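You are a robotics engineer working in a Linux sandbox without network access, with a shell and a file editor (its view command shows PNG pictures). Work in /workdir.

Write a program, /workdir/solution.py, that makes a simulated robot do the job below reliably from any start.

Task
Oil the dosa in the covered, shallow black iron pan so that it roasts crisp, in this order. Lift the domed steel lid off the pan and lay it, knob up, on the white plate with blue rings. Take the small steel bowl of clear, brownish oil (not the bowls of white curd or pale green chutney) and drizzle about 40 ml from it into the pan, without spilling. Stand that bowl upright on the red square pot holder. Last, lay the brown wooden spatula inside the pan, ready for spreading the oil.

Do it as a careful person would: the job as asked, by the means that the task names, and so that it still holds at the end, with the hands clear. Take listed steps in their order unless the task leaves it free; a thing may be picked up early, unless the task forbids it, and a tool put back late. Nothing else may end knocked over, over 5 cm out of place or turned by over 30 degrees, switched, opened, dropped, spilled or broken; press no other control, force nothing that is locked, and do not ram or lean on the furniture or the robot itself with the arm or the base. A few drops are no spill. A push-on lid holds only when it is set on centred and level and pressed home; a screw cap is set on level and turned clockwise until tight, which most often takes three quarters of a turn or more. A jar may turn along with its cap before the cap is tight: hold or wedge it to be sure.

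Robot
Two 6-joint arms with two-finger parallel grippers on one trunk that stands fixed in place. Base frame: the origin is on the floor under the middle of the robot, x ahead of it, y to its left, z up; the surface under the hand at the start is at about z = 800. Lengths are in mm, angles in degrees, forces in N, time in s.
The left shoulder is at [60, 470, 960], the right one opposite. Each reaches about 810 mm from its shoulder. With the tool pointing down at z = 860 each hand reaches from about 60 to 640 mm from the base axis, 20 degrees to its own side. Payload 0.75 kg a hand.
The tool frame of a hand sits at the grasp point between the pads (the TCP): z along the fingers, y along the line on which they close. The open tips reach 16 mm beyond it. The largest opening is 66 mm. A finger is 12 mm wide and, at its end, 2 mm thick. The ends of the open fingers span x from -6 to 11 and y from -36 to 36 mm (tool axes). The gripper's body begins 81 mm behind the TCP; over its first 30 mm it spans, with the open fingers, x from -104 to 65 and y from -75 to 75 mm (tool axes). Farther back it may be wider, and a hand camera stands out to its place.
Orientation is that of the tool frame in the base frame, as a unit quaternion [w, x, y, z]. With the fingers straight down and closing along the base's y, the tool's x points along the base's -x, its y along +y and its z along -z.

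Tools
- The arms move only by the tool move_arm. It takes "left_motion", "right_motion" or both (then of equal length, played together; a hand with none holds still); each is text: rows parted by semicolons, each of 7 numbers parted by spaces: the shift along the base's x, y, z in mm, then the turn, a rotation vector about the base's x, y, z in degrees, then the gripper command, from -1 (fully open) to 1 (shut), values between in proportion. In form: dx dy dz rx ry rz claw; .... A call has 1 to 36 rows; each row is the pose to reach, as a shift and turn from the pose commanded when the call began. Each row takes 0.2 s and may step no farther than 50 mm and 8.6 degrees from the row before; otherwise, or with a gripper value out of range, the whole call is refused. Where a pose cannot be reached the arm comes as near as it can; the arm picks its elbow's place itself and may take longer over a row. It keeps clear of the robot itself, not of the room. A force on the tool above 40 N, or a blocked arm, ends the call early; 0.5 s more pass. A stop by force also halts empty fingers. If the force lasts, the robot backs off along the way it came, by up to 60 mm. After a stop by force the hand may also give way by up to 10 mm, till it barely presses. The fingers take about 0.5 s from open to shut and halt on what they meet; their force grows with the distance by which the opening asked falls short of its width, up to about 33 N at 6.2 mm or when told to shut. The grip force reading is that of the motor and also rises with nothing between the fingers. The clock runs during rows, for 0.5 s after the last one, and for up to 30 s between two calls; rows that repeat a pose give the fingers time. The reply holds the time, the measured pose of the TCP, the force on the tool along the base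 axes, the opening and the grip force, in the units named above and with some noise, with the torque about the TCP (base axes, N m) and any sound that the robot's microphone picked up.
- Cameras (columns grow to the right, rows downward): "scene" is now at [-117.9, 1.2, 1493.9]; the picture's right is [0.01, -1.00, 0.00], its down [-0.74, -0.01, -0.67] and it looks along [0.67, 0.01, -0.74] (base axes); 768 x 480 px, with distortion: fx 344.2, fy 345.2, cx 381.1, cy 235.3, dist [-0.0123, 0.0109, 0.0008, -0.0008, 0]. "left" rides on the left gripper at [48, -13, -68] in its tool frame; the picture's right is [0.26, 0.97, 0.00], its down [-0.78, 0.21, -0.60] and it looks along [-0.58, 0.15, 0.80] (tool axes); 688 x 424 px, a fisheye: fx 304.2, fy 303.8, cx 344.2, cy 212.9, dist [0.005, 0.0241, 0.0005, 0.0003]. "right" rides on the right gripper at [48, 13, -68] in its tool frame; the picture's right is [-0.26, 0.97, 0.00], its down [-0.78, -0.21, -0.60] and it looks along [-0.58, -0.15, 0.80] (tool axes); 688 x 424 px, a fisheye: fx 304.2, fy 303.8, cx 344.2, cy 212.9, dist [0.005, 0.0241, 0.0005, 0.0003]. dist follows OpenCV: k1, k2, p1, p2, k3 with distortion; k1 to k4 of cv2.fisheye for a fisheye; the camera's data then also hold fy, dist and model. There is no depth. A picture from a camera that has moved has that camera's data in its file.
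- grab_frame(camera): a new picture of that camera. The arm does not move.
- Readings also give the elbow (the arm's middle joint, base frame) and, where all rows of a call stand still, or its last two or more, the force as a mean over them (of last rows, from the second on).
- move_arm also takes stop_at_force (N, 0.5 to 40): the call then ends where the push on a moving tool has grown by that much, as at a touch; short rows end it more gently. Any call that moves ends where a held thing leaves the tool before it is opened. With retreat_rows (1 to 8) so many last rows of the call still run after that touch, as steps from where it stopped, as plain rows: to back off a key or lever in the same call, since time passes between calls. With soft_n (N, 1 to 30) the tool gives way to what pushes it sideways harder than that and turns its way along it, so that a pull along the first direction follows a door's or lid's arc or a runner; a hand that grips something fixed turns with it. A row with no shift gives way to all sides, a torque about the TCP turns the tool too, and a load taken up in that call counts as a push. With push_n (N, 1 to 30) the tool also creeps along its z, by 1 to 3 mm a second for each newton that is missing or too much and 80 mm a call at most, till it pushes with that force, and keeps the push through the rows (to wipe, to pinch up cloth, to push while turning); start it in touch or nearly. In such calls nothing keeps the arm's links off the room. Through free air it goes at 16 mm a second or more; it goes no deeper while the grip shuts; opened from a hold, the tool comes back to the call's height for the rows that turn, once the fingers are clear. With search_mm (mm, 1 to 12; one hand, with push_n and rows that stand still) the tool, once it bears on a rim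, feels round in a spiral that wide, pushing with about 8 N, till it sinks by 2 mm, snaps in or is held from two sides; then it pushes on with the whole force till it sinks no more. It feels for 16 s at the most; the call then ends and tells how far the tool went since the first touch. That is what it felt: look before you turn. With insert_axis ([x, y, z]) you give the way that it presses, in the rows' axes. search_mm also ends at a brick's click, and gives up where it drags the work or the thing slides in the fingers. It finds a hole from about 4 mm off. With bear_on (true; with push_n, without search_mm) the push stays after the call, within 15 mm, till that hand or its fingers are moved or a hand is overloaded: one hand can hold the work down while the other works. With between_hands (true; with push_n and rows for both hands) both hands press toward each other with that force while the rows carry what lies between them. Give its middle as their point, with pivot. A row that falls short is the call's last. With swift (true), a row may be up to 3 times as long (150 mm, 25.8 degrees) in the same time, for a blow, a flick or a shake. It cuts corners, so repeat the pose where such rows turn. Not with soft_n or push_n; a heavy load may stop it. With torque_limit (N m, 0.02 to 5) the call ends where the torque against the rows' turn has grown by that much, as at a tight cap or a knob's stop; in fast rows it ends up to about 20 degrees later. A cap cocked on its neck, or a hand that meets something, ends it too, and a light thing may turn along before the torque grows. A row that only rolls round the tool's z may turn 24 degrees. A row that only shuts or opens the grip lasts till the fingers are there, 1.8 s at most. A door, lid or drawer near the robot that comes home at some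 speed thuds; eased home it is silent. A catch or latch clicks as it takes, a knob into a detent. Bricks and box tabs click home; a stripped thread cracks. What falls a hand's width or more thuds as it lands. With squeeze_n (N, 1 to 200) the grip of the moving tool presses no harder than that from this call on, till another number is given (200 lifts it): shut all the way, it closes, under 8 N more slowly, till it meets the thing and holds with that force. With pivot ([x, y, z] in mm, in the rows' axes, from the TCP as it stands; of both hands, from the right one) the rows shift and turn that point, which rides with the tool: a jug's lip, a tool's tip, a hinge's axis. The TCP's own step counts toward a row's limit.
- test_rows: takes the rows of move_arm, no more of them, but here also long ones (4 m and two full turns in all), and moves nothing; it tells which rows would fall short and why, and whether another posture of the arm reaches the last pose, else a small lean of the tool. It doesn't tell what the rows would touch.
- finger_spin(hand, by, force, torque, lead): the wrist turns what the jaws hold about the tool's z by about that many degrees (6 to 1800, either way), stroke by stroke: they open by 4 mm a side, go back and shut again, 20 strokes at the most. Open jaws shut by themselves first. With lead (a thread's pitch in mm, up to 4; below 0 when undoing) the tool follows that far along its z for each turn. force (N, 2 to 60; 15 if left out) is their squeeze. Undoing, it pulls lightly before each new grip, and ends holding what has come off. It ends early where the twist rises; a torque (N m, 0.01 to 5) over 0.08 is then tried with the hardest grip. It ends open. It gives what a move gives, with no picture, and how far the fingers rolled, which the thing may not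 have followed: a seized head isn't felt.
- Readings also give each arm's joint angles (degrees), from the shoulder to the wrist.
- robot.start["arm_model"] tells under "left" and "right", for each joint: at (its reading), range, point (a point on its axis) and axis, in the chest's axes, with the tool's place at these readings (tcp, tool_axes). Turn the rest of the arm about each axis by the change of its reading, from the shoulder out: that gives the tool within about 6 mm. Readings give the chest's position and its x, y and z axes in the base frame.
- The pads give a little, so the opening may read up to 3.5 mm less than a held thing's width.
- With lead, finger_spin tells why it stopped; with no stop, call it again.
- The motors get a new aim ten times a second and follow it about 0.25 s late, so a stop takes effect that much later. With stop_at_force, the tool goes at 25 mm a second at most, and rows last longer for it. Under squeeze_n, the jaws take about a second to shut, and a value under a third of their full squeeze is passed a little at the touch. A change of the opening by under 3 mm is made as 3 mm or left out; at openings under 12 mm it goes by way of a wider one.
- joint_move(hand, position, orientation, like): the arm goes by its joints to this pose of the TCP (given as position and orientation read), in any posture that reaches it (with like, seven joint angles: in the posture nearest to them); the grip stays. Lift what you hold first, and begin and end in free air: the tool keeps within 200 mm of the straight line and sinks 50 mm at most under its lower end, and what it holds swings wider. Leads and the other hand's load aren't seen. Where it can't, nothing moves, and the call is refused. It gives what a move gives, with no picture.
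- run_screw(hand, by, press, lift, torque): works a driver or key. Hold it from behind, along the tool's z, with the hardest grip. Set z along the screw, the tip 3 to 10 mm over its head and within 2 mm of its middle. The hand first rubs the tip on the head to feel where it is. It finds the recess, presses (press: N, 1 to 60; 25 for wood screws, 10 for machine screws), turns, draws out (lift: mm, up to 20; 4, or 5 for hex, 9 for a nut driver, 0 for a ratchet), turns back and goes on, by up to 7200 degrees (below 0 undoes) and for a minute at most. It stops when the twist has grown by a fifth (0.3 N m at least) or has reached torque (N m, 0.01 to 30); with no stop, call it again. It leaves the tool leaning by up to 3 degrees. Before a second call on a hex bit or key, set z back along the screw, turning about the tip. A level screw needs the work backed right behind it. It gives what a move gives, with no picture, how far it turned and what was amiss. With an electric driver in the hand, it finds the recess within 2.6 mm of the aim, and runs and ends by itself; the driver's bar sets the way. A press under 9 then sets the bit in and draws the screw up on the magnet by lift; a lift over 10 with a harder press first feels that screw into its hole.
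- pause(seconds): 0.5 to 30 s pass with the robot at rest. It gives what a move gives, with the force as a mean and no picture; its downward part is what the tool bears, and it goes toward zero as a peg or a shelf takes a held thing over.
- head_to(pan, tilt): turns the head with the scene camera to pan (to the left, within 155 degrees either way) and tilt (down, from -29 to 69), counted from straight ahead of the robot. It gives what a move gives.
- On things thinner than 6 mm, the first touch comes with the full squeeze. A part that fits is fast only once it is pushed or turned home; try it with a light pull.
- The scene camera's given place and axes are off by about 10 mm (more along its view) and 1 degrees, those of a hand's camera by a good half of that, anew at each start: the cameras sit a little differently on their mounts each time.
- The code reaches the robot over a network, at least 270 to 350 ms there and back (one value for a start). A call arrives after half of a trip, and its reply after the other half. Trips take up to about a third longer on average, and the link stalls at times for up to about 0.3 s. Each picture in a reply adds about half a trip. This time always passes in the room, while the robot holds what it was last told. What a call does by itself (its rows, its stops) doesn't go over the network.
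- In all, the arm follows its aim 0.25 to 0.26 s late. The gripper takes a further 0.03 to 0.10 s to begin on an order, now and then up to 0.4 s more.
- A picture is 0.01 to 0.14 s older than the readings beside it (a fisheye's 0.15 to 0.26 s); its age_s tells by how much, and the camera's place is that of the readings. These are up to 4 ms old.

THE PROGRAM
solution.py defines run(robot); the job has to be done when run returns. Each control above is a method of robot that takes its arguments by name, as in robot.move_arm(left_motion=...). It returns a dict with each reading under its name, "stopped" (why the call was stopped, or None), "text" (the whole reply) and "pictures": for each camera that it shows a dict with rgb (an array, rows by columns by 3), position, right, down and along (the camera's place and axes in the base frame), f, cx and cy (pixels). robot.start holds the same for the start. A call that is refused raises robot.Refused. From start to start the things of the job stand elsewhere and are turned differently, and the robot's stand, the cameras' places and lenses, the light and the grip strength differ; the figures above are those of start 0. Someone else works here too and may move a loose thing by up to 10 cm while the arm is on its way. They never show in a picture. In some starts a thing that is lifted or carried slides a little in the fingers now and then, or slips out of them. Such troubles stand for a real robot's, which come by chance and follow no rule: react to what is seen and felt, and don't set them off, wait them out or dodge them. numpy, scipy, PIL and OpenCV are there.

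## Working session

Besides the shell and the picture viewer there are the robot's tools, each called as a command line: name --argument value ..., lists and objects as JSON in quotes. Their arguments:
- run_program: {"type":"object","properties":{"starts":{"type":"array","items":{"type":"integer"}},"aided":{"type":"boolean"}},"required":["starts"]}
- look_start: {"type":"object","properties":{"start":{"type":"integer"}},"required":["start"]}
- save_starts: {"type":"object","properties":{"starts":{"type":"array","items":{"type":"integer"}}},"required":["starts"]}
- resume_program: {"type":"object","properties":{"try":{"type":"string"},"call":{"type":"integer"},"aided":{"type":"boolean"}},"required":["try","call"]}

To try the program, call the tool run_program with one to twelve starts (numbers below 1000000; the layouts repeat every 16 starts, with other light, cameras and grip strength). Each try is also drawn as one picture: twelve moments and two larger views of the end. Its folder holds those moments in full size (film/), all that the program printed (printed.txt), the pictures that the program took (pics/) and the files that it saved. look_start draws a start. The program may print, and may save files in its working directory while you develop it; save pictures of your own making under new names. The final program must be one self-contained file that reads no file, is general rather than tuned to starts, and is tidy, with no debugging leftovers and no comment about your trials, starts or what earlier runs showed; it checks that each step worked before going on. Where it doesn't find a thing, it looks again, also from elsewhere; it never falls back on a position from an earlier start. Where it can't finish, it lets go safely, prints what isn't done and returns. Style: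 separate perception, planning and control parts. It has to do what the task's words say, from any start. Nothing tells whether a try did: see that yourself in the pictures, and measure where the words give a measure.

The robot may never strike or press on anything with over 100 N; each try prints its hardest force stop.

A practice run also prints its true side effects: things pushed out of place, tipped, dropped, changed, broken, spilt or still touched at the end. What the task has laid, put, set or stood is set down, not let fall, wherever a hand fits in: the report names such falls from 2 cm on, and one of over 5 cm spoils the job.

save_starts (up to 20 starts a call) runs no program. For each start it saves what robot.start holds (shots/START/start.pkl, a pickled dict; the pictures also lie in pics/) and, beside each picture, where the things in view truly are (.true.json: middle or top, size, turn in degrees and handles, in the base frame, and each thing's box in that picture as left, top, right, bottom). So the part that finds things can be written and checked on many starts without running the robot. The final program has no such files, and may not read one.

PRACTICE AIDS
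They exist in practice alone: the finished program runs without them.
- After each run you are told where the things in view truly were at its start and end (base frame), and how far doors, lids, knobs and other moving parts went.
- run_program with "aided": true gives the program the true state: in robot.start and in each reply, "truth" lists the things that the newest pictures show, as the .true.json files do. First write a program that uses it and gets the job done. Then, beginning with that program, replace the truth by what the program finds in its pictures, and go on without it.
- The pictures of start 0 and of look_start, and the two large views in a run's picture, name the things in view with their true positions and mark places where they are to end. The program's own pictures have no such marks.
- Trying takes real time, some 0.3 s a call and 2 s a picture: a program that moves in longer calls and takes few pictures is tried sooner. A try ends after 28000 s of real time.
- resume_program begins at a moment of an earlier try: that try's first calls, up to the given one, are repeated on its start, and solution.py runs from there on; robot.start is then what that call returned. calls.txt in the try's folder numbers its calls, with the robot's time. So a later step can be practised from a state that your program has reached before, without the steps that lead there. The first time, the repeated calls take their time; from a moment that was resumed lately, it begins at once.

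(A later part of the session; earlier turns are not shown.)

```bash
cd /workdir && cat src/2c_oil.py src/3b_poses.py; cat dev/e25.py
```

```text
# --------------------------------------------------------------------------------------
# Perception: the held bowl and the oil in it, seen from the side
# --------------------------------------------------------------------------------------
def wall_radius(depth):
    """The bowl's outer radius at a depth under its rim."""
    return 44.5 - 0.082 * depth


def facing(bowl, eye):
    """The bowl's frame, with x toward an eye. The other hand's fingers are on its y side."""
    across = unit(np.cross(bowl.axis, eye - bowl.centre))
    return Pose(bowl.centre, np.stack([np.cross(across, bowl.axis), across, bowl.axis], 1))


RIM_ARC, NEAR_ARC, HEEL_ARC, OIL_ARC = arc(-216, 56), arc(-60, 52), arc(-68, 60), arc(148, 236, 1.5)


def bowl_outline(bowl, eye):
    """Both edges of the bright rim, and the dark heel and sides against the dosa."""
    pose = facing(bowl, eye)
    eye = pose.into(eye)
    heel = HEEL_ARC * 37.0 - 48.9 * UP
    grazed = unit(np.cross(np.cross(UP, HEEL_ARC), eye - heel))
    parts = [(RIM_ARC * BOWL_RADIUS, np.cross(UP, RIM_ARC), -RIM_ARC),
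             (NEAR_ARC * 44.6, np.cross(UP, NEAR_ARC), NEAR_ARC),
             (heel + 3.4 * grazed, np.cross(UP, HEEL_ARC), grazed)]
    for side, top in ((-1, 18), (1, 36)):
        depths = np.arange(top, 48, 3.0)[:, None]
        outward = toward(side * np.degrees(np.arccos(wall_radius(0) / max(eye[0], 50)))) + 0 * depths
        parts.append((outward * wall_radius(depths) - depths * UP, UP + 0 * depths, outward))
    points, tangents, light_side = map(np.vstack, zip(*parts))
    return pose.out(points), tangents @ pose.R.T, light_side @ pose.R.T


def fit_held_bowl(view, guess):
    def placed(x):
        return guess._replace(centre=guess.centre + x[:3], axis=turn([x[3], x[4], 0]) @ guess.axis)

    x, support = fit_outline(view, view.shade(), lambda x: bowl_outline(placed(x), view.pose.p),
                             np.zeros(5), np.array([15, 15, 15, 8, 8]), (4, 3, 2, 1.5, 1.5), 0.05)
    return placed(x)._replace(support=support)


def find_held_bowl(view, guess):
    """The bowl's pose near a guess of it, which may be well off if the bowl has slid. Strong edges
    count most, since the polished wall is full of weak ones."""
    sight = unit(guess.centre - view.pose.p)
    across = unit(np.cross(sight, UP))
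    axes = np.stack([across, np.cross(sight, across), sight], 1)
    shifts = shift_grid([39, 39, 35], [1.5, 1.5, 5], axes)
    guesses = []
    for roll, pitch, _ in shift_grid([7, 15, 0], [7, 5, 1]):
        leaning = guess._replace(axis=turn(across * pitch + np.cross(UP, across) * roll) @ guess.axis)
        outline = [part[::3] for part in bowl_outline(leaning, view.pose.p)]
        scores = shift_scores(view, view.shade(1.3), outline, shifts, 0.12)
        guesses += [leaning._replace(centre=guess.centre + shifts[i], support=scores[i])
                    for i in peaks(shifts, scores, 2, 6.0)]
    guesses.sort(key=lambda found: -found.support)
    return max((fit_held_bowl(view, each) for each in guesses[:8]), key=lambda found: shift_scores(
        view, view.shade(), bowl_outline(found, view.pose.p), np.zeros((1, 3)), 0.2)[0])


def oil_line(pose, depth, up):
    """Where a surface with the normal up, at a depth on the bowl's axis, meets the far wall."""
    up = up @ pose.R
    depths = (depth + wall_radius(depth) * (OIL_ARC @ up) / up[2])[:, None]
    points = OIL_ARC * (wall_radius(depths) - 0.7) - depths * UP
    return pose.out(points), np.cross(UP, OIL_ARC) @ pose.R.T, np.tile(pose.R[:, 2], (len(points), 1))


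class Oil(NamedTuple):
    """The oil's surface: its depth under the middle of the rim, its normal, and how clearly
    the wall's colour changes there."""
    depth: float
    up: np.ndarray
    tinge: float


def find_oil(view, bowl):
    """Where the oil begins, the far wall turns green: less red and less blue at once. Deeper
    down it only turns browner. Brightness tells little, as the wall mirrors the room."""
    pose, tints = facing(bowl, view.pose.p), (view.tint(GREEN, RED), view.tint(GREEN, BLUE))

    def up(slope):
        return turn(slope * unit(pose.R[:, 0] * [1, 1, 0])) @ UP

    depths, guesses = np.arange(2, 52, 0.5), []
    for slope in np.arange(-6, 6.1, 1.5):
        pixels = view.project(np.array([oil_line(pose, depth, up(slope))[0] for depth in depths]))
        profiles = [np.mean(view.sample(tint, pixels), 1) for tint in tints]
        rise = np.min([profile[8:] - profile[:-8] for profile in profiles], 0)
        guesses.append((rise.max(), depths[5 + np.argmax(rise)], slope))
    tinge, depth, slope = max(guesses)
    x = fit_outline(view, view.shade() - sum(tints), lambda x: oil_line(pose, depth + x[0], up(x[1])),
                    [0, slope], np.array([5.0, 3.0]), (2.5, 2, 2), 0.03)[0]
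    return Oil(depth + x[0], up(x[1]), tinge)


# --------------------------------------------------------------------------------------
# Planning: where the hands go
# --------------------------------------------------------------------------------------
HEAD_TILT = 47.0
LID_LIFT = 28.0
BOWL_OPENING = SPATULA_OPENING = 40.0
BOWL_SAG = 7.0  # how far the bowl rolls in the fingers as they take its weight
BOWL_LEAN = 45.0
SPATULA_BALANCE = 8.0  # from its middle toward the blade


def upright(centre, heading):
    return Pose(np.asarray(centre, float), turn([0, 0, heading]))


def lean_of(pose):
    return angle_between(pose.R[:, 2], -UP)


def heading_of_tool(pose):
    return heading_of(np.cross(pose.R[:, 1], UP))


def spaced(corners, step):
    """Points along straight legs, at most step apart."""
    for a, b in zip(corners, corners[1:]):
        count = int(np.ceil((apart(a, b) - 2) / step))
        yield from (a + (b - a) * k / count for k in range(1, count + 1))


def rest_pose(hand):
    return Pose(np.array([300.0, 460.0 * hand.side, 1120.0]), tool_axes(0, 20))


def wall_poses(hand):
    """Poses in which the fingers stand out against the bare wall."""
    y, headings = (400.0, (-12, -28)) if hand.side > 0 else (-310.0, (30, 46))
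    return [Pose(np.array([395.0, y, 1220.0]), tool_axes(heading, 72)) for heading in headings]


def search_poses(hand):
    """Poses from which a hand's camera sees its half of the counter."""
    return [Pose(np.array([x, y * hand.side, 1080.0]), tool_axes(-heading * hand.side, 12))
            for x, y, heading in ((260, 400, 0), (300, 140, 30), (480, 220, 25))]


def standing_off(pose, back, up):
    """A pose drawn back, against the way the fingers lean, and up."""
    return pose.shifted(up * UP - back * toward(heading_of_tool(pose)))


def knob_grip(hand, knob):
    pose = hand.leaning(knob + [0, 0, 25], hand.arm.bearing(knob), 15)
    return Pose(knob - [0, 0, 1], pose.R)


def out_from_under(lid, plate):
    """The shift that frees a lid which has slid under the plate's rim."""
    away = unit((lid.centre - plate) * [1, 1, 0])
    overlap = LID_RADIUS + PLATE_RADIUS + 12 - apart(lid.centre - KNOB_RISE * lid.axis, plate)
    return overlap * away + 6 * UP if overlap > 0 and lid.axis @ away < -0.05 else np.zeros(3)


def bowl_heading(hand, point):
    """The right hand comes at the bowl from the right: far out so that it passes between stove
    and jar, nearer in so that its wrist stays bent, as far as the arm's length allows."""
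    bend = np.interp(apart(point, hand.arm.shoulder), [575, 650], [33, 5])
    return float(np.interp(point[0], [520, 640], [hand.arm.bearing(point) + bend, 45]))


def bowl_overlook(rim):
    return Pose(np.minimum(rim + [-130, -60, 165], [570, 0, 1100]), tool_axes(35, 25))


def bowl_grip(hand, bowl):
    """One finger inside and one outside the wall on the bowl's left. The more the fingers have
    to lean, the less deep they can go before the inner one meets the rim behind it."""
    heading = bowl_heading(hand, bowl.centre)
    wall = bowl.centre + 45 * toward(heading + 90) - 3 * toward(heading)
    pose = hand.leaning(wall, heading, BOWL_LEAN, 23)
    pose = pose.shifted((0.6 * (lean_of(pose) - BOWL_LEAN) - 8.5) * UP)
    return pose.turned(turn_vector(swing(UP, bowl.axis)), bowl.centre)


def bowl_route(hand, start, goal, pan):
    """Straight out from between stove and jar, then to the goal, no higher than need be."""
    corner = np.r_[np.clip(540, start[0] - 120, start[0]), start[1:]]
    for point in spaced([start, corner, goal], 25):
        rise = np.interp(apart(point, pan), [20, 45, 215, 260], [32, 37, 37, 26])
        yield upright(hand.level(point, BOWL.height + rise), bowl_heading(hand, point))


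def clear_of_rim(point, pan):
    """The nearest place at which the bowl stands wholly inside or outside the pan."""
    distance = apart(point, pan)
    wanted = min(distance, 52) if distance < 118 else max(distance, 172)
    return point + (wanted - distance) * unit((point - pan) * [1, 1, 0])


def pouring_place(hand, dosa):
    """The oil runs down the outer wall, so the lip stands beyond the dosa's middle. The dosa is
    the bowl's background for the left camera."""
    heading = bowl_heading(hand, dosa)
    centre = dosa + 15 * toward(heading + 90) + 24 * toward(heading)
    return upright(hand.level(centre, BOWL.height + 31), heading)


def tipped(bowl, angle):
    """A bowl tipped about its lip, which lies opposite the fingers, and lowered so that its heel
    is close above the dosa."""
    bowl = bowl.turned(angle * bowl.R[:, 0], bowl.out([0, -BOWL_RADIUS, 0]))
    return bowl.shifted(-np.interp(angle, [0, 22, 36], [0, 17, 26]) * UP)


def watch_pose(hand, bowl):
    """The left camera looks into the held bowl from the side, clear of the other hand."""
    heading = heading_of(bowl.R[:, 0])
    axes = tool_axes(heading - 167, 27)
    return Pose(bowl.p + 160 * toward(heading + 15) + 145 * UP - axes @ hand.mount.p, axes)


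def either_way(heading, wanted):
    """A heading or its opposite, whichever is nearer to a wanted one."""
    return wanted + wrap(2 * (heading - wanted)) / 2


def ground_under(points, pan):
    """The height of the counter, the dosa, or the pan's wall and handles."""
    dx, dy, _ = (points - pan).T
    inside = np.hypot(dx, dy) < np.interp(np.abs(dx), [8, 38], [175, 126])
    return np.where(inside, np.interp(np.hypot(dx, dy), [96, 122], [DOSA.height, PAN_RIM]), COUNTER)


def at_rest(spatula, pan, eye):
    """How a spatula that an eye sees near the pan must lie: with its balance point lowest."""
    along, slopes = np.arange(-113.0, 114, 2), np.arange(-0.3, 0.3, 0.005)
    ends = spatula.centre + np.outer(along[[0, -1]], toward(spatula.yaw))
    for _ in range(3):
        ground = ground_under(np.linspace(*ends, len(along)), pan)
        heights = np.max(ground + 7 - np.outer(slopes, along - SPATULA_BALANCE), 1)
        slope = slopes[np.argmin(heights)]
        drops = heights.min() + slope * (along[[0, -1]] - SPATULA_BALANCE) - eye[2]
        ends = eye + (ends - eye) * (drops / (ends - eye)[:, 2])[:, None]
    yaw = heading_of(ends[1] - ends[0])
    return spatula._replace(centre=ends.mean(0), axis=unit(UP - slope * toward(yaw)), yaw=yaw)


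def spatula_grip(hand, spatula, pan):
    """Across the handle where it balances, finger ends on the counter, leaning along it as much
    as the arm needs to reach the pan."""
    lean = lean_of(hand.leaning(at_height(pan, 860), hand.arm.bearing(pan), 18, 40))
    axes = swing(UP, spatula.axis) @ tool_axes(either_way(spatula.yaw, 60), lean)
    ends = spatula.pose.out([SPATULA_BALANCE, 0, -6])
    return Pose(ends - axes @ [3.0, 0.0, 16.0] + 5 * np.sin(np.radians(lean)) * UP, axes)


def spatula_route(hand, pan, bowl):
    """Low over the counter and the pan's rim, but over the bowl if that is in the way."""
    start, first = hand.load_pose.p, heading_of(hand.load_pose.R[:, 0])
    spin = wrap(hand.arm.bearing(pan) - heading_of_tool(hand.pose))
    for point in spaced([start, pan], 45):
        pose = upright(point, first + spin * apart(point, start) / apart(pan, start))
        room = min(apart(bowl, pose.out([along, 0, 0])) for along in range(-160, 161, 10))
        rise = np.interp(room, [75, 100], [95, 42])
        yield pose._replace(p=hand.level(point, SPATULA.height + rise))


# --------------------------------------------------------------------------------------
# Planning: how far to tip the bowl
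# --------------------------------------------------------------------------------------
class Dose:
    """Keeps count of the oil poured, by the fall of its level in the upright bowl.

    Tipped by an angle, the bowl keeps the oil that lies under a level plane through its lip."""
    WANTED = 40.0
    ML_PER_MM = 5.75
    LIP = 41.6  # the fall of that plane on the bowl's axis, for a slope of one

    def __init__(self):
        self.first = self.depth = None
        self.bias = 0.0  # by how much the bowl acts as if it were tipped farther
        self.trust = 0.4  # the share of what is missing that the next pour may aim at

    @property
    def poured(self):
        return 0.0 if self.first is None else (self.depth - self.first) * self.ML_PER_MM

    @property
    def complete(self):
        return self.poured >= self.WANTED - 3

    def angle_for(self, depth):
        return float(np.degrees(np.arctan2(depth, self.LIP)))

    def begin(self, depth):
        """Takes in the level in a bowl that has yet to show how it pours."""
        self.first = depth if self.first is None else self.first
        self.depth, self.bias, self.trust = depth, 0.0, 0.4

    def note(self, depth, angle, rolled):
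        """Takes in the level after a pour, in which the bowl rolled in the fingers by so much."""
        ran, self.depth = depth - self.depth > 0.4, depth
        self.bias = self.angle_for(depth) - angle - (0.0 if ran else 1.0 if self.poured > 25 else 2.0)
        self.trust = 0.7 if rolled > 1.5 or self.WANTED - self.poured > 30 else 1.0

    def next_angle(self):
        fall = self.trust * (self.WANTED - self.poured) / self.ML_PER_MM
        return self.angle_for(self.depth + fall) - self.bias

# practice experiment: pictures of the tipped bowl
WATCH = ['steel oil bowl']
def _drizzle(self, place, angle):
    hand = self.right
    def note(tag):
        p = hand.load_pose; log('TIP', tag, 'load', p.p.round(2).tolist(), p.R[:, 2].round(4).tolist(), 'skew', turn_vector(self.left.skew).round(3).tolist())
    note('up'); self.left.picture()
    hand.convey([tipped(place, angle - 5)], (6, 2)); note('near'); self.left.picture()
    hand.convey([tipped(place, angle - 1.5), tipped(place, angle)], CREEP)
    for k in range(3):
        note('full'); self.left.picture(); self.body.call("pause", seconds=0.5)
    farthest, before = hand.pose, angle_between(hand.load_pose.R[:, 2], UP)
    hand.convey([place.shifted(5 * UP), place], (8, 3))
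    self.body.call("pause", seconds=2)
    depth = self.gauge(place, 4)
    reached = angle_between(farthest.then(hand.held).R[:, 2], UP)
    self.dose.note(depth, reached, abs(reached - before))
    log("POUR asked", angle, "reached", before, reached, "poured", self.dose.poured, "bias", self.dose.bias)
Job.drizzle = _drizzle
def run(robot):
    job = Job(robot); job.wake()
    print(job.attempt(job.lay_lid, job.lid_is_laid), job.attempt(job.pour_oil, job.oil_is_poured), job.dose.poured)
```

```bash
cd /workdir && cp dev/final_a.py solution.py && grep -E "TIP|TILT|POUR|gauge" runs/033_start2009/log.txt | cut -c1-230 | head -80; ls runs/033_start2009 | head -100 | tr '\n' ' '
```

```text
  # TILT 56 1
  # TILT 58 2
  # TILT 64 3
  # TILT 65 2
  # TILT 70 5
  # TILT 73 4
gauge <[378.4  29.8 893.4] tilt [-0.5 -3.7] sup 0.81 yaw 0> off [-3.8  2.6 -2. ] read [0.  0.1] depth 21.35 [0.5 0.1] 0.05
  # TILT 81 6
  # TILT 82 0
gauge <[377.8  28.7 888.6] tilt [0.9 0.5] sup 0.76 yaw 0> off [-3.3  2.  -1.9] read [0.1 0.2] depth 21.51 [0.6 0.1] 0.04
TIP up load [381.08, 26.67, 890.41] [0.0026, 0.003, 1.0] skew [-2.876, 0.039, 0.0]
  # TILT 88 24
TIP near load [388.69, 24.57, 898.94] [0.4133, -0.0391, 0.9098] skew [-2.876, 0.039, 0.0]
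  # TILT 90 28
  # TILT 91 29
TIP full load [388.64, 26.22, 893.0] [0.4951, -0.0334, 0.8682] skew [-2.876, 0.039, 0.0]
TIP full load [388.97, 26.47, 893.37] [0.4936, -0.0349, 0.869] skew [-2.876, 0.039, 0.0]
TIP full load [389.17, 26.57, 893.47] [0.4936, -0.0349, 0.869] skew [-2.876, 0.039, 0.0]
  # TILT 98 3
  # TILT 99 4
gauge <[377.7  29.9 891.3] tilt [ 0.  -3.5] sup 0.75 yaw 0> off [-3.6  2.6 -2. ] read [0.2 0.1] depth 23.92 [0.4 0.1] 0.05
  # TILT 102 6
  # TILT 103 4
gauge <[378.5  28.9 890.6] tilt [-0.2 -3.4] sup 0.74 yaw 0> off [-3.6  2.7 -2. ] read [-0.   0.2] depth 24.06 [0.7 0.1] 0.05
POUR asked 30.2 reached 29.81 29.81 poured 14.74 bias 0.16
TIP up load [382.06, 26.23, 892.53] [-0.0, 0.003, 1.0] skew [-2.876, 0.039, 0.0]
  # TILT 109 28
TIP near load [390.33, 23.74, 891.49] [0.4742, -0.0287, 0.88] skew [-2.876, 0.039, 0.0]
  # TILT 111 32
  # TILT 112 33
TIP full load [390.49, 24.84, 892.67] [0.5599, -0.0393, 0.8276] skew [-2.876, 0.039, 0.0]
TIP full load [390.8, 25.1, 892.98] [0.5597, -0.0394, 0.8278] skew [-2.876, 0.039, 0.0]
TIP full load [391.0, 25.3, 893.18] [0.5597, -0.0394, 0.8278] skew [-2.876, 0.039, 0.0]
  # TILT 119 3
  # TILT 120 4
gauge <[378.3  28.9 889.9] tilt [-0.2 -3.9] sup 0.75 yaw 0> off [-3.2  2.8 -2.4] read [-0.  -0.2] depth 28.05 [0.5 0.1] 0.05
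  # TILT 123 6
  # TILT 124 4
gauge <[377.8  28.3 888.7] tilt [-0.2 -3.7] sup 0.77 yaw 0> off [-3.4  2.9 -2.5] read [-0. -0.] depth 28.1 [0.5 0.1] 0.05
POUR asked 34.14 reached 34.13 34.13 poured 38.21 bias -0.12
calls.txt film film.png log.txt pics printed.txt solution.py v003_left.pkl v003_left.png v007_right.pkl v007_right.png v010_scene.pkl v010_scene.png v011_scene.pkl v011_scene.png v012_scene.pkl v012_scene.png v014_left.pkl v014_left.png v016_left.pkl v016_left.png v017_scene.pkl v017_scene.png v031_scene.pkl v031_scene.png v042_scene.pkl v042_scene.png v043_scene.pkl v043_scene.png v044_scene.pkl v044_scene.png v045_scene.pkl v045_scene.png v047_right.pkl v047_right.png v050_right.pkl v050_right.png v052_right.pkl v052_right.png v077_scene.pkl v077_scene.png v080_left.pkl v080_left.png v085_left.pkl v085_left.png v086_scene.pkl v086_scene.png v087_left.pkl v087_left.png v089_left.pkl v089_left.png v092_left.pkl v092_left.png v094_left.pkl v094_left.png v096_left.pkl v096_left.png v101_left.pkl v101_left.png v106_left.pkl v106_left.png v107_scene.pkl v107_scene.png v108_left.pkl v108_left.png v110_left.pkl v110_left.png v113_left.pkl v113_left.png v115_left.pkl v115_left.png v117_left.pkl v117_left.png v122_left.pkl v122_left.png v127_left.pkl v127_left.png 
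```

```bash
cd /workdir && cat src/4_control.py; cat dev/devlog.py; cat dev/mounts.py
```

```text
# --------------------------------------------------------------------------------------
# Control: hands and head
# --------------------------------------------------------------------------------------
class Trouble(Exception):
    """Something went wrong with a step; it may be worth another try."""


class Hand:
    """One arm with its gripper and camera, steered in closed loop on its readings."""

    def __init__(self, body, name):
        self.body, self.name = body, name
        self.side = 1 if name == "left" else -1
        self.arm = Arm(body.robot.start, name)
        self.mount = STATED_MOUNT[name]
        self.skew = np.eye(3)  # turns the tool's read axes into its true ones
        self.offset = np.zeros(3)  # from where the head sees a place to where this arm reads it
        self.slack = np.zeros(3)  # where waist, shoulder and elbow stand in their play, -1 to 1
        self.claw = -1.0
        self.load = None  # the thing that the fingers hold
        self.held = None  # its pose in the tool frame
        self.narrowest = 0.0  # the least opening of a firm grip on it
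        self.firm = False
        self.parted = {}  # where loads were let go or lost, by their names

    def reading(self, what):
        return self.body.readings[f"{self.name}_{what}"]

    @property
    def pose(self):
        w, x, y, z = self.reading("orientation")
        return Pose(np.array(self.reading("position"), float),
                    self.skew @ Rotation.from_quat([x, y, z, w]).as_matrix())

    @property
    def opening(self):
        return self.reading("grip_width")

    @property
    def load_pose(self):
        return self.pose.then(self.held)

    @property
    def stretched(self):
        return self.arm.spare(self.as_read(self.pose)) < 48

    def bulk(self):
        """Convex parts that together enclose the arm and its load, where the head sees them."""
        pose, half = self.pose, self.opening / 2
        parts = [np.vstack([box((-4, 12), (-half - 5, half + 5), [18]),
                            box((-37, 25), (-half - 40, half + 40), [-81])]),
                 box((-45, 45), (-75, 75), (-135, -81)), box((-104, 75), (-35, 35), (-135, -60))]
        parts = [pose.out(part) for part in parts]
        joints = [pose.out([0, 0, -135]), pose.out([0, 0, -self.arm.hand]),
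                  np.array(self.reading("elbow")), self.arm.shoulder]
        girth = box(*[(-26, 26)] * 3)
        parts += [np.vstack([a + girth, b + girth]) for a, b in zip(joints, joints[1:])]
        parts += [self.load_pose.out(self.load.bulk)] if self.load else []
        return [part - self.offset for part in parts]

    def as_read(self, pose):
        return Pose(pose.p, self.skew.T @ pose.R)

    def leaning(self, point, heading, least, spare=20.0):
        """The pose at a point with the smallest lean that leaves the arm some stretch to spare."""
        for lean in np.arange(least, 66.0):
            pose = Pose(np.asarray(point, float), tool_axes(heading, lean))
            if self.arm.spare(self.as_read(pose)) >= spare:
                break
        return pose

    def picture(self):
        return View(self.body.robot.grab_frame(camera=self.name)["pictures"][self.name])

    def look(self):
        view = self.picture()
        read = view.pose.then(STATED_MOUNT[self.name].inverse())
        view.pose = Pose(read.p, self.skew @ read.R).then(self.mount)
        view.hidden = finger_mask(view, self.mount, self.opening)
        return view

    def level_by(self, found):
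        """Learns the hand's true tilt from a level thing that it has just seen; returns its place.
        A thing that seems to lean more than a hand can be off does lean."""
        if angle_between(found.axis, UP) > 7.5:
            return found
        correction, tcp = swing(found.axis, UP), self.pose.p
        self.skew = correction @ self.skew
        return found._replace(centre=tcp + correction @ (found.centre - tcp), axis=UP)

    def match(self, seen, read, within=np.inf):
        """Learns the offset from one place as the head sees it and as this arm reads it. A change
        that is not within bounds is put down to a thing that was moved in between."""
        if apart(seen + self.offset, read) < within:
            self.offset[:2] = (read - seen)[:2]

    def level(self, point, z):
        """The point at a true height, as this arm reads it."""
        return at_height(point, z + self.offset[2])

    def _rows(self, path):
        """Rows for a path, led by the play of every joint that changes its direction."""
        start = self.as_read(self.pose)
        angles, slack = self.arm.angles(start), self.slack
        lead = self.arm.lead(start, slack)
        rows, last = [], np.zeros(6)
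        for pose in map(self.as_read, path):
            ahead = self.arm.angles(pose)
            slack = np.clip(slack + (ahead - angles) / 0.1, -1, 1)
            angles = ahead
            led = self.arm.nudged(pose, self.arm.lead(pose, slack) - lead)
            row = np.r_[led.p - start.p, turn_vector(led.R @ start.R.T)]
            parts = int(max(np.linalg.norm(row[:3] - last[:3]) / 48,
                            np.linalg.norm(row[3:] - last[3:]) / 8.3)) + 1
            rows += [last + (row - last) * k / parts for k in range(1, parts + 1)]
            last = row
        return rows, slack

    def _play(self, rows):
        """Runs rows in as many calls as they need; tells why they were stopped, if they were."""
        done, stopped = np.zeros(6), None
        for first in range(0, len(rows), MAX_ROWS):
            chunk = rows[first:first + MAX_ROWS]
            text = ";".join(" ".join(f"{v:.2f}" for v in (
                *(row[:3] - done[:3]), *turn_vector(turn(row[3:]) @ turn(done[3:]).T), self.claw))
                for row in chunk)
            stopped = self.body.call("move_arm", **{f"{self.name}_motion": text}).get("stopped")
            if stopped:
                self.slack = np.array([0.0, 0.64, 0.0])  # the aim is now where the arm stands
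            self._feel_grip()
            if stopped:
                break
            done = chunk[-1]
        return stopped

    def _part(self):
        load, self.load = self.load, None
        self.parted[load.name] = self.load_pose
        return load

    def _feel_grip(self):
        if self.load and self.opening < EMPTY_OPENING:
            raise Trouble(f"the {self._part().name} slipped out of the fingers")
        if self.load and self.firm and self.opening < self.narrowest:
            self.firm = False
            raise Trouble(f"the {self.load.name} is slipping")

    def follow(self, path):
        rows, self.slack = self._rows(path)
        return self._play(rows + rows[-1:])

    def move(self, goal, pace=BRISK, pivot=(0, 0, 0)):
        """A stretched arm is now and then stopped by its own friction. It then starts anew, as
        long as it gains ground."""
        for spent in range(8):
            start = self.pose
            if not self.follow(straight_path(start, goal, pace, pivot)):
                return
            stuck = spent > 1 and np.linalg.norm(self.pose.p - start.p) < 3
            if stuck or self.arm.spare(self.as_read(start)) > 65:
                break
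        raise Trouble(f"the {self.name} arm was stopped on its way")

    def reach(self, goal, pace=BRISK, pivot=(0, 0, 0), within=2.5, tries=4):
        """Moves to a pose and corrects till the readings agree with it."""
        for _ in range(tries):
            self.move(goal, pace, pivot)
            if (np.linalg.norm(self.pose.p - goal.p) < within and
                    np.linalg.norm(turn_vector(self.pose.R @ goal.R.T)) < 0.5 * within):
                break

    def draw_in(self):
        """Near full stretch, the joints' friction reads as an overload when shoulder and elbow
        fold together. So they take turns: the shoulder lifts, the elbow lowers and draws in."""
        base = self.pose
        for _ in range(8):
            if not self.stretched:
                break
            for joint, height, ahead in ((SHOULDER, 20, 1.5), (ELBOW, 0, 0)):
                x, _, z = self.arm.stroke(self.as_read(self.pose), joint,
                                          base.p[2] + height - self.pose.p[2]).p
                self.move(Pose(np.array([x + ahead, base.p[1], z]), base.R), GENTLE)

    def carry(self, goal, pace, within=4.0, tries=2):
        """Takes the load to a pose."""
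        self.reach(goal.then(self.held.inverse()), pace, self.held.p, within, tries)

    def convey(self, route, pace):
        """Carries in short moves, so that the load keeps its height and a failing grip is felt."""
        for pose in route:
            self.carry(pose, pace, tries=1)

    def lower(self, gap, beyond):
        """Goes down in small steps till the load or the fingers rest on what lies about gap below:
        the hand then stays behind its aim, and the force grows beyond the joints' friction.
        Tells whether that happened before it had gone so far beyond."""
        floor, step = self.pose.p[2] - gap - beyond, self.arm.give(self.pose)
        self.move(self.pose.shifted(min(5 - gap, -step) * UP), GENTLE)
        friction, lags = self.reading("ft_force")[2], []
        while True:
            aim = self.pose.shifted(-step * UP)
            self.move(aim, CREEP)
            lags.append(self.pose.p[2] - aim.p[2])
            push = self.reading("ft_force")[2] - friction
            if push > 7 or (push > 4 and lags[-1] > 0.5 * step) or sum(lags[-3:]) > 2.15 * step:
                break
            if self.pose.p[2] < floor:
                return False
        self._play([np.r_[0, 0, max(0.8 * sum(lags[-3:]), step), 0, 0, 0]] * 2)
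        return True

    def rise(self, by):
        """Lifts the hand just off what it touches."""
        height = self.pose.p[2] + by
        for _ in range(5):
            if self.pose.p[2] < height - 0.7:
                self.move(Pose(at_height(self.pose.p, height), self.pose.R), CREEP)

    def set_opening(self, width):
        self.claw = float(np.clip(1 - 2 * width / FULL_OPENING, -1, 1))
        self._play([np.zeros(6)] * 3)

    def grasp(self, thing, pose, narrowest, widest):
        """Shuts the fingers on a thing that stands at a pose."""
        before = self.opening
        self.set_opening(0)
        if not narrowest <= self.opening <= widest:
            self.set_opening(before)
            raise Trouble(f"the fingers missed the {thing.name}")
        self.load, self.held = thing, self.pose.inverse().then(pose)
        self.narrowest, self.firm = narrowest, True

    def release(self):
        self._part()
        self.set_opening(self.opening + 34)


class Body:
    """The robot: two hands, the head's camera and the newest readings."""

    def __init__(self, robot):
        self.robot = robot
        self.readings = dict(robot.start)
        self.left, self.right = Hand(self, "left"), Hand(self, "right")
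        self.head_pan = None
        self.head_ahead = 0.0  # how far its camera sits ahead of its stated place
        self.eye = None  # where that camera was at the last look

    def call(self, tool, **arguments):
        reply = getattr(self.robot, tool)(**arguments)
        self.readings.update(reply)
        return reply

    def look(self, pan=0):
        if pan != self.head_pan:
            self.call("head_to", pan=pan, tilt=HEAD_TILT)
            self.head_pan = pan
        view = View(self.robot.grab_frame(camera="scene")["pictures"]["scene"])
        view.pose = view.pose.shifted(self.head_ahead * view.pose.R[:, 2])
        self.eye = view.pose.p
        return view



# ---- development wrapper: logs every call ----
import pickle as _pk, traceback as _tb, time as _time
np.set_printoptions(precision=1, suppress=True, linewidth=200)
_LOG = open('log.txt', 'w')
def _fmt(x):
    if isinstance(x, Found): return f'<{x.centre} tilt {x.axis[:2]*57.3} sup {x.support:.2f} yaw {x.yaw:.0f}>'
    return str(round(x, 2)) if isinstance(x, (float, np.floating)) else str(x)
def log(*a):
    _LOG.write(' '.join(map(_fmt, a)) + '\n'); _LOG.flush()
WATCH = globals().get('WATCH', ['steel oil bowl', 'wooden spatula'])
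LOOSE = {'steel pan lid': 856, 'dinner plate': 900, 'steel oil bowl': 834, 'iron dosa pan': 900, 'pot holder': 900, 'wooden spatula': 810, 'oil spoon': 900}
class _Spy:
    def __init__(s, robot):
        s._r = robot; s.start = robot.start; s.Refused = robot.Refused; s.n = 0; s.truth = {}; s.last = robot.start
        s._truth(robot.start)
    def _truth(s, r):
        for o in r.get('truth') or []:
            old = s.truth.get(o['name']); s.truth[o['name']] = o
            if old and o['name'] == 'steel oil bowl' and o.get('tilt') != old.get('tilt'): log('  # TILT', s.n, o.get('tilt'))
            if old and o['name'] in LOOSE and o['centre'][2] < LOOSE[o['name']] and old['centre'][2] < LOOSE[o['name']] and np.hypot(*np.subtract(o['centre'], old['centre'])[:2]) > 6:
                log('MOVED', s.n, o['name'], old['centre'], o['centre'], old.get('yaw'), o.get('yaw'))
    def __getattr__(s, name):
        def f(**k):
            s.n += 1
            r = getattr(s._r, name)(**k); s._truth(r)
            if name == 'grab_frame':
                cam = k['camera']; p = dict(r['pictures'][cam])
                cv2.imwrite(f'v{s.n:03d}_{cam}.png', np.asarray(p.pop('rgb'))[..., ::-1])
                _pk.dump((p, {a: b for a, b in s.last.items() if a not in ('pictures', 'truth', 'text')}, r.get('truth')), open(f'v{s.n:03d}_{cam}.pkl', 'wb'))
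                log(f'  #{s.n} pic {cam}', *[(o['name'][:9], o['centre'], o.get('tilt')) for o in r.get('truth') or [] if o['name'] in WATCH])
            else:
                if 'time' in r: s.last = r
                hs = [h for h in ('left', 'right') if h + '_motion' in k] or ['right']
                for h in hs:
                    if h + '_position' not in r: log(f'  #{s.n}', name, r.get('text')); continue
                    w, x, y, z = r[h + '_orientation']; R = Rotation.from_quat([x, y, z, w]).as_matrix()
                    extra = [l for l in r['text'].split('\n') if not l.startswith(('time', 'left', 'right', 'chest', 'head'))]
                    log(f'  #{s.n}', name[:4], h[0], len(k.get(h + '_motion', '').split(';')), 't', r['time'], r[h + '_position'], 'hd %.1f lean %.1f yz %.1f' % (heading_of(R[:, 1]) - 90, angle_between(R[:, 2], -UP), np.degrees(np.arcsin(R[2, 1]))),
                        'F', r[h + '_ft_force'], 'w', r[h + '_grip_width'], r[h + '_grasp_force'], 'q', [round(v) for i, v in enumerate(r[h + '_joint angles']) if i != 2], (r['stopped'] or '')[:70], *[e for e in extra if not e.startswith('stopped')])
            return r
        return f
_real_run = run
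def run(robot):
    try: _real_run(_Spy(robot))
    except Exception:
        log(_tb.format_exc()); print(_tb.format_exc().splitlines()[-1][:150])
from io_ import *
import sol
def mounts(d):
    f=d+'/mounts.pkl'
    if not os.path.exists(f):
        out={}
        for h in ('left','right'):
            fits=[]
            for p in sorted(glob.glob(d+f'/v*_{h}.pkl'))[:1]:
                fits.append(sol.measure_mount(loadv(p[:-4]),h,66))
            m=max(fits,key=lambda f:f[1])[0]; out[h]=(m.p,m.R)
        pickle.dump(out,open(f,'wb'))
    return {h:sol.Pose(*m) for h,m in pickle.load(open(f,'rb')).items()}
def lv(d,pre):
    f=glob.glob(d+'/'+pre+'*.pkl')[0][:-4]; h=f.split('_')[-1]
    return loadv(f,None if h=='scene' else mounts(d)[h])
class _R:
    def __init__(s,start): s.start=start
def body_at(v):
    st=pickle.load(open('/workdir/shots/0/start.pkl','rb'))
    b=sol.Body(_R(st)); b.readings.update(v.rd); return b
def show_hidden(v):
    im=v.rgb.copy(); c,_=cv2.findContours(v.hidden.astype(np.uint8),cv2.RETR_LIST,cv2.CHAIN_APPROX_NONE)
    cv2.drawContours(im,c,-1,(0,255,0),1); return im
```

```bash
cd /workdir && cat src/1_geometry.py src/2a_fit.py
```

```text
"""Oil the dosa: lid onto the plate, 40 ml of oil into the pan, bowl onto the pot holder,
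spatula into the pan. Lengths are in mm, angles in degrees, places in the base frame."""
import copy
from functools import partial
from itertools import islice
from typing import Callable, NamedTuple

import cv2
import numpy as np
from scipy.ndimage import map_coordinates
from scipy.optimize import least_squares
from scipy.spatial.transform import Rotation

# --------------------------------------------------------------------------------------
# Geometry
# --------------------------------------------------------------------------------------
UP = np.array([0.0, 0.0, 1.0])
RED, GREEN, BLUE = range(3)


def unit(v):
    v = np.asarray(v, float)
    return v / (np.linalg.norm(v, axis=-1, keepdims=True) + 1e-12)


def turn(vector):
    """Rotation matrix of a rotation vector in degrees."""
    return Rotation.from_rotvec(np.radians(vector)).as_matrix()


def turn_vector(matrix):
    return np.degrees(Rotation.from_matrix(matrix).as_rotvec())


def angle_between(a, b):
    return float(np.degrees(np.arccos(np.clip(unit(a) @ unit(b), -1, 1))))


def toward(heading):
    """Level unit vector of a heading, counted from the base's x to the left."""
    return np.array([np.cos(np.radians(heading)), np.sin(np.radians(heading)), 0.0])


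def arc(first, last, step=4.0):
    """Level unit vectors through a range of headings."""
    return np.array([toward(heading) for heading in np.arange(first, last + 0.1, step)])


def swing(start, end):
    """The smallest rotation that takes one direction to another."""
    return turn(unit(np.cross(start, end)) * angle_between(start, end))


def heading_of(v):
    return float(np.degrees(np.arctan2(v[1], v[0])))


def wrap(angle):
    return (angle + 180) % 360 - 180


def at_height(point, z):
    return np.array([point[0], point[1], z], float)


def apart(a, b):
    """The distance between two points, seen from above."""
    return float(np.hypot(a[0] - b[0], a[1] - b[1]))


def box(xs, ys, zs):
    return np.array([(x, y, z) for x in xs for y in ys for z in zs], float)


def tool_axes(heading, lean):
    """Fingers leaning from straight down toward a heading, closing along a level line."""
    return turn([0, 0, heading]) @ turn([0, -lean, 0]) @ np.diag([-1.0, 1.0, -1.0])


def ring(centre, radius, axis=UP, count=72):
    """Points of a circle and the outward direction at each."""
    axis = unit(axis)
    a = unit(np.cross([0.0, 1.0, 0.0], axis))
    t = np.linspace(0, 2 * np.pi, count, endpoint=False)[:, None]
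    outward = np.cos(t) * a + np.sin(t) * np.cross(axis, a)
    return np.asarray(centre, float) + radius * outward, outward


class Pose(NamedTuple):
    """A frame: its origin and its axes as columns."""
    p: np.ndarray
    R: np.ndarray

    def out(self, local):
        return self.p + np.asarray(local, float) @ self.R.T

    def into(self, point):
        return (np.asarray(point, float) - self.p) @ self.R

    def shifted(self, by):
        return Pose(self.p + np.asarray(by, float), self.R)

    def turned(self, vector, about):
        R = turn(vector)
        return Pose(about + R @ (self.p - about), R @ self.R)

    def then(self, other):
        return Pose(self.out(other.p), self.R @ other.R)

    def inverse(self):
        return Pose(-self.p @ self.R, self.R.T)


def square_axes(columns):
    u, _, vt = np.linalg.svd(np.array(columns, float).T)
    return u @ vt


class View:
    """A picture with its lens and its camera's pose."""

    def __init__(self, picture):
        self.rgb = np.asarray(picture["rgb"], np.float32)
        self.pose = Pose(np.array(picture["position"], float),
                         square_axes([picture["right"], picture["down"], picture["along"]]))
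        self.focal = np.array([picture["f"], picture.get("fy", picture["f"])])
        self.middle = np.array([picture["cx"], picture["cy"]])
        self.dist = np.r_[np.ravel(picture.get("dist", [])), np.zeros(5)][:5]
        self.fisheye = picture.get("model") == "fisheye"
        self.images = {}
        self.hidden = np.zeros(self.rgb.shape[:2], bool)

    def seen_from(self, pose):
        other = copy.copy(self)
        other.pose = pose
        return other

    def project(self, points):
        x, y, z = np.moveaxis(self.pose.into(points), -1, 0)
        k = self.dist
        if self.fisheye:
            r = np.hypot(x, y) + 1e-9
            t = np.arctan2(r, z)
            gain = t * np.polyval([k[3], k[2], k[1], k[0], 1], t * t) / r
            u, v = x * gain, y * gain
        else:
            a, b = x / np.maximum(z, 1e-3), y / np.maximum(z, 1e-3)
            r2 = np.minimum(a * a + b * b, 9.0)
            gain = np.polyval([k[4], k[1], k[0], 1], r2)
            u = a * gain + 2 * k[2] * a * b + k[3] * (r2 + 2 * a * a)
            v = b * gain + k[2] * (r2 + 2 * b * b) + 2 * k[3] * a * b
        return np.stack([u, v], -1) * self.focal + self.middle

    def sample(self, image, pixels, order=1):
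        return map_coordinates(image, [pixels[..., 1], pixels[..., 0]], order=order,
                               mode="nearest", prefilter=False)

    def shows(self, pixels):
        """Which pixels lie in the picture and are not covered by the hand's own fingers."""
        rows, cols = self.hidden.shape
        u, v = np.round(np.moveaxis(np.clip(pixels, -9, 9999), -1, 0)).astype(int)
        inside = (u >= 2) & (u < cols - 2) & (v >= 2) & (v < rows - 2)
        return inside & ~self.hidden[np.clip(v, 0, rows - 1), np.clip(u, 0, cols - 1)]

    def _kept(self, key, make):
        if key not in self.images:
            self.images[key] = make()
        return self.images[key]

    def blurred(self, blur):
        return self._kept(blur, lambda: cv2.GaussianBlur(self.rgb, (0, 0), blur) + 12)

    def shade(self, blur=0.8):
        """Logarithmic brightness, so that an edge's strength does not depend on exposure."""
        return self._kept(("shade", blur), lambda: np.log(self.blurred(blur).mean(-1)))

    def tint(self, more, less, blur=0.9):
        """Logarithmic ratio of two colour channels."""
        rgb = self.blurred(blur)
        return self._kept((more, less, blur), lambda: np.log(rgb[..., more] / rgb[..., less]))

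    def typical(self, image, points, share=0.5):
        """A quantile of an image over those points that the picture shows."""
        pixels = self.project(points)
        values = self.sample(image, pixels)[self.shows(pixels)]
        return float(np.quantile(values, share)) if values.size else np.nan

    def without(self, *bodies):
        """The same view with the convex hulls of some sets of points hidden."""
        other = copy.copy(self)
        mask = self.hidden.astype(np.uint8)
        for points in bodies:
            cv2.fillConvexPoly(mask, cv2.convexHull(self.project(points).astype(np.int32)), 1)
        other.hidden = mask > 0
        return other


# --------------------------------------------------------------------------------------
# Perception: fitting outlines to edges
# --------------------------------------------------------------------------------------
def outline_pixels(view, points, tangents, light_side):
    """Pixels of an outline and its unit normals in the picture, pointing to the light side."""
    pixels = view.project(points)
    along = unit(view.project(points + 0.2 * tangents) - pixels)
    normals = np.stack([-along[..., 1], along[..., 0]], -1)
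    side = np.sum((view.project(points + 0.2 * light_side) - pixels) * normals, -1)
    return pixels, normals * np.where(side < 0, -1, 1)[..., None]


def nearest_edges(view, image, pixels, normals, reach):
    """The steepest rise of the image within reach along each normal, and its steepness."""
    steps = np.arange(-reach - 1, reach + 1.01, 0.5)
    probes = pixels[:, None] + normals[:, None] * steps[None, :, None]
    profile = view.sample(image, probes)
    slope = (profile[:, 2:] - profile[:, :-2]) * view.shows(probes[:, 1:-1])
    steps = steps[1:-1]
    best = np.argmax((slope * (1 - 0.4 * (steps / (reach + 1)) ** 2))[:, 1:-1], 1) + 1
    rows = np.arange(len(best))
    before, peak, after = (slope[rows, best + k] for k in (-1, 0, 1))
    fine = np.clip(0.5 * (before - after) / np.minimum(before - 2 * peak + after, -1e-6), -1, 1)
    return pixels + normals * (steps[best] + 0.5 * fine)[:, None], peak


def fit_outline(view, image, model, guess, spread, reaches, contrast=0.04):
    """Fits model(x) -> (points, tangents, light_side) to the edges of an image.

    spread is how far each parameter is expected to lie from zero. Returns the parameters
    and the share of the visible outline that lies on an edge."""
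    x = np.array(guess, float)
    support = 0.0
    for reach in reaches:
        pixels, normals = outline_pixels(view, *model(x))
        edges, steepness = nearest_edges(view, image, pixels, normals, reach)
        visible = view.shows(pixels)
        weight = np.clip(steepness / contrast - 0.3, 0, 1) * visible

        def misfit(y):
            return np.sum((view.project(model(y)[0]) - edges) * normals, 1)

        for _ in range(3):
            w = weight / np.sqrt(1 + (misfit(x) / max(0.5, reach / 3)) ** 2)
            x = least_squares(lambda y: np.r_[w * misfit(y), y / spread], x, method="lm",
                              x_scale=spread, max_nfev=40).x
        support = np.sum(weight * (np.abs(misfit(x)) < 1.2)) / max(visible.sum(), 0.4 * len(edges))
    return x, float(support)


def shift_scores(view, image, outline, shifts, contrast=0.04):
    """For each shift of an outline, how much of it then lies on edges (at most 1)."""
    points, tangents, light_side = outline
    normals = outline_pixels(view, points, tangents, light_side)[1]
    slope_v, slope_u = np.gradient(image)
    scores = []
    for chunk in np.array_split(shifts, 1 + len(shifts) // 4000):
        pixels = view.project(points[None] + chunk[:, None])
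        rise = (view.sample(slope_u, pixels, 0) * normals[:, 0]
                + view.sample(slope_v, pixels, 0) * normals[:, 1])
        visible = view.shows(pixels)
        scores.append(np.sum(np.tanh(rise / contrast) * visible, 1)
                      / np.maximum(visible.sum(1), 0.7 * len(points)))
    return np.concatenate(scores)


def peaks(places, scores, count, gap):
    """Indices of the best-scoring places that lie apart from each other."""
    scores, found = np.array(scores, float), []
    while len(found) < count and np.isfinite(scores).any():
        found.append(int(np.argmax(scores)))
        scores[np.linalg.norm(places - places[found[-1]], axis=1) < gap] = -np.inf
    return found


def shift_grid(reach, step, axes=np.eye(3)):
    """All shifts up to reach in steps of step along three axes (columns)."""
    lines = [s * np.arange(-round(r / s), round(r / s) + 1) for r, s in zip(reach, step)]
    return np.stack(np.meshgrid(*lines), -1).reshape(-1, 3) @ axes.T


class Found(NamedTuple):
    """A thing's place, with the share of its outline that was found in the picture."""
    centre: np.ndarray
    axis: np.ndarray
    support: float
    yaw: float = 0.0
    thing: "Thing" = None
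    beyond: float = 0.0  # by how much its size in the picture puts it farther away than guessed

    @property
    def pose(self):
        return Pose(self.centre, swing(UP, self.axis) @ turn([0, 0, self.yaw]))


# --------------------------------------------------------------------------------------
# Perception: where a hand's camera sits, told by the fingers' edges in its picture
# --------------------------------------------------------------------------------------
FULL_OPENING = 66.0
STATED_MOUNT = {
    hand: Pose(np.array([47.6, 12.65 * s, -68.0]),
               square_axes([[-0.2562 * s, 0.9666, 0.0], [-0.7756, -0.2054 * s, -0.5969],
                            [-0.5769, -0.1533 * s, 0.8023]]))
    for hand, s in (("left", -1), ("right", 1))}
# Straight edges of one finger in tool axes, y counted outward from its gripping face.
FINGER_EDGES = (((8.2, 0, 16), (-1.8, 0, 16), 8),
                ((-1.8, 0, 16), (-23.6, 6.1, -45), 20),
                ((8.2, 1.9, 16), (13.8, 14.15, -12), 16))
FINGER_HULL = ((9, -1, 17), (-3, -1, 17), (9, 3, 17), (-25, 5, -45), (-37, 8, -75), (15, 16, -12),
               (25, 0, -35), (25, 32, -35), (-25, 40, -45), (25, 40, -60), (13, 5, -75))


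def on_finger(point, side, opening):
    return np.asarray(point, float) * [1, side, 1] + [0, side * opening / 2, 0]


def finger_outline(opening):
    points, tangents, light_side = [], [], []
    for side in (1, -1):
        for start, end, count in FINGER_EDGES:
            a, b = on_finger(start, side, opening), on_finger(end, side, opening)
            edge = a + np.linspace(0.12, 0.9, count)[:, None] * (b - a)
            points.append(edge)
            tangents.append(np.tile(unit(b - a), (count, 1)))
            light_side.append(unit(edge - on_finger((3, 4, -10), side, opening)))
    return np.vstack(points), np.vstack(tangents), np.vstack(light_side)


def finger_mask(view, mount, opening):
    """The pixels that a hand's own fingers and the lens's dark corners cover."""
    mask = np.zeros(view.hidden.shape, np.uint8)
    share = np.linspace(0, 1, 8)[:, None, None, None]
    for side in (1, -1):
        corners = on_finger(FINGER_HULL, side, opening)
        points = (corners[None, :, None] * share + corners[None, None] * (1 - share)).reshape(-1, 3)
        pixels = view.seen_from(mount).project(points)
        cv2.fillConvexPoly(mask, cv2.convexHull(pixels.astype(np.int32)), 1)
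    v, u = np.indices(mask.shape)
    return (mask > 0) | (np.hypot(u - view.middle[0], v - view.middle[1]) > 335)


def measure_mount(view, hand, opening):
    """The camera's true pose in the tool frame, and how well the fingers' edges fit it."""
    stated = STATED_MOUNT[hand]
    local = view.seen_from(stated)
    points, tangents, light_side = outline = finger_outline(opening)
    shifts = shift_grid([16, 16, 32], [0.8, 0.8, 2.0], stated.R)
    scores = shift_scores(local, view.shade(2.0), outline, shifts, 0.05)

    def model(x):
        R = turn(x[3:])
        return (points - stated.p + x[:3]) @ R.T + stated.p, tangents @ R.T, light_side @ R.T

    spread = np.array([9, 9, 9, 0.8, 0.8, 0.8])
    x, support = max((fit_outline(local, view.shade(), model, np.r_[shifts[i], 0, 0, 0], spread,
                                  (6, 3, 2, 1.5)) for i in peaks(shifts, scores, 4, 3.0)),
                     key=lambda fit: fit[1])
    return Pose(stated.p - x[:3], turn(x[3:]).T @ stated.R), support
```

```bash
cd /workdir && cat dev/mont.py dev/io_.py | head -80; python3 dev/mont.py /tmp/m1.png 3 0.75 runs/033_start2009 v087 v089 v092 v096 v108 v110 v113 v115 v117
```

```text
import sys,cv2,numpy as np,glob,os
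# mont.py out cols scale dir names...
out,cols,sc,d=sys.argv[1],int(sys.argv[2]),float(sys.argv[3]),sys.argv[4]
ims=[]
for n in sys.argv[5:]:
    for f in sorted(glob.glob(os.path.join(d,n+'*.png'))):
        im=cv2.imread(f)
        im=cv2.resize(im,(int(688*sc),int(424*sc)),interpolation=cv2.INTER_AREA if sc<1 else cv2.INTER_CUBIC)
        cv2.putText(im,os.path.basename(f)[:-4],(3,14),0,0.5,(0,255,255),1)
        ims.append(im)
while len(ims)%cols: ims.append(ims[0]*0)
cv2.imwrite(out,np.vstack([np.hstack(ims[i:i+cols]) for i in range(0,len(ims),cols)]))
import sys,json,pickle,glob,os; sys.path.insert(0,'/workdir/dev')
import numpy as np,cv2
np.set_printoptions(precision=1,suppress=True,linewidth=200)
def loadp(path):
    p=json.load(open(path+'.json')); p['rgb']=cv2.imread(path+'.png')[...,::-1].copy(); return p
def zoom(rgb,box,s,gain=1.0,gamma=1.0):
    x0,y0,x1,y1=box
    im=cv2.resize(rgb[y0:y1,x0:x1,::-1],None,fx=s,fy=s,interpolation=cv2.INTER_CUBIC)
    return np.clip((np.clip(im,0,255)/255.)**gamma*255*gain,0,255).astype(np.uint8).copy()
def dots(im,uv,box,s,col=(0,255,0),r=1):
    for u,v in np.reshape(uv,(-1,2)):
        if np.isfinite(u) and abs(u)<1e4 and abs(v)<1e4: cv2.circle(im,(int((u-box[0]+.5)*s),int((v-box[1]+.5)*s)),r,col,-1)
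def grid(ims,cols):
    h=max(i.shape[0] for i in ims);w=max(i.shape[1] for i in ims)
    ims=[cv2.copyMakeBorder(i,0,h-i.shape[0],0,w-i.shape[1],0) for i in ims]
    while len(ims)%cols: ims.append(ims[0]*0)
    return np.vstack([np.hstack(ims[i:i+cols]) for i in range(0,len(ims),cols)])
def loadv(path,mount=None):
    """a view saved by the dev wrapper"""
    import sol
    path=glob.glob(path+'*.pkl')[0][:-4]
    p,rd,truth=pickle.load(open(path+'.pkl','rb')); p['rgb']=cv2.imread(path+'.png')[...,::-1].copy()
    v=sol.View(p); h=path.split('_')[-1]; v.rd=rd; v.truth={o['name']:o for o in truth or []}; v.name=os.path.basename(path)
    if h!='scene': hand_view(v,h,mount,rd[h+'_grip_width'])
    return v
def hand_view(v,h,mount,w):
    import sol
    v.tool=v.pose.then(sol.STATED_MOUNT[h].inverse())
    if mount is not None:
        v.pose=v.tool.then(mount); v.hidden=sol.finger_mask(v,mount,w)
    return v
```

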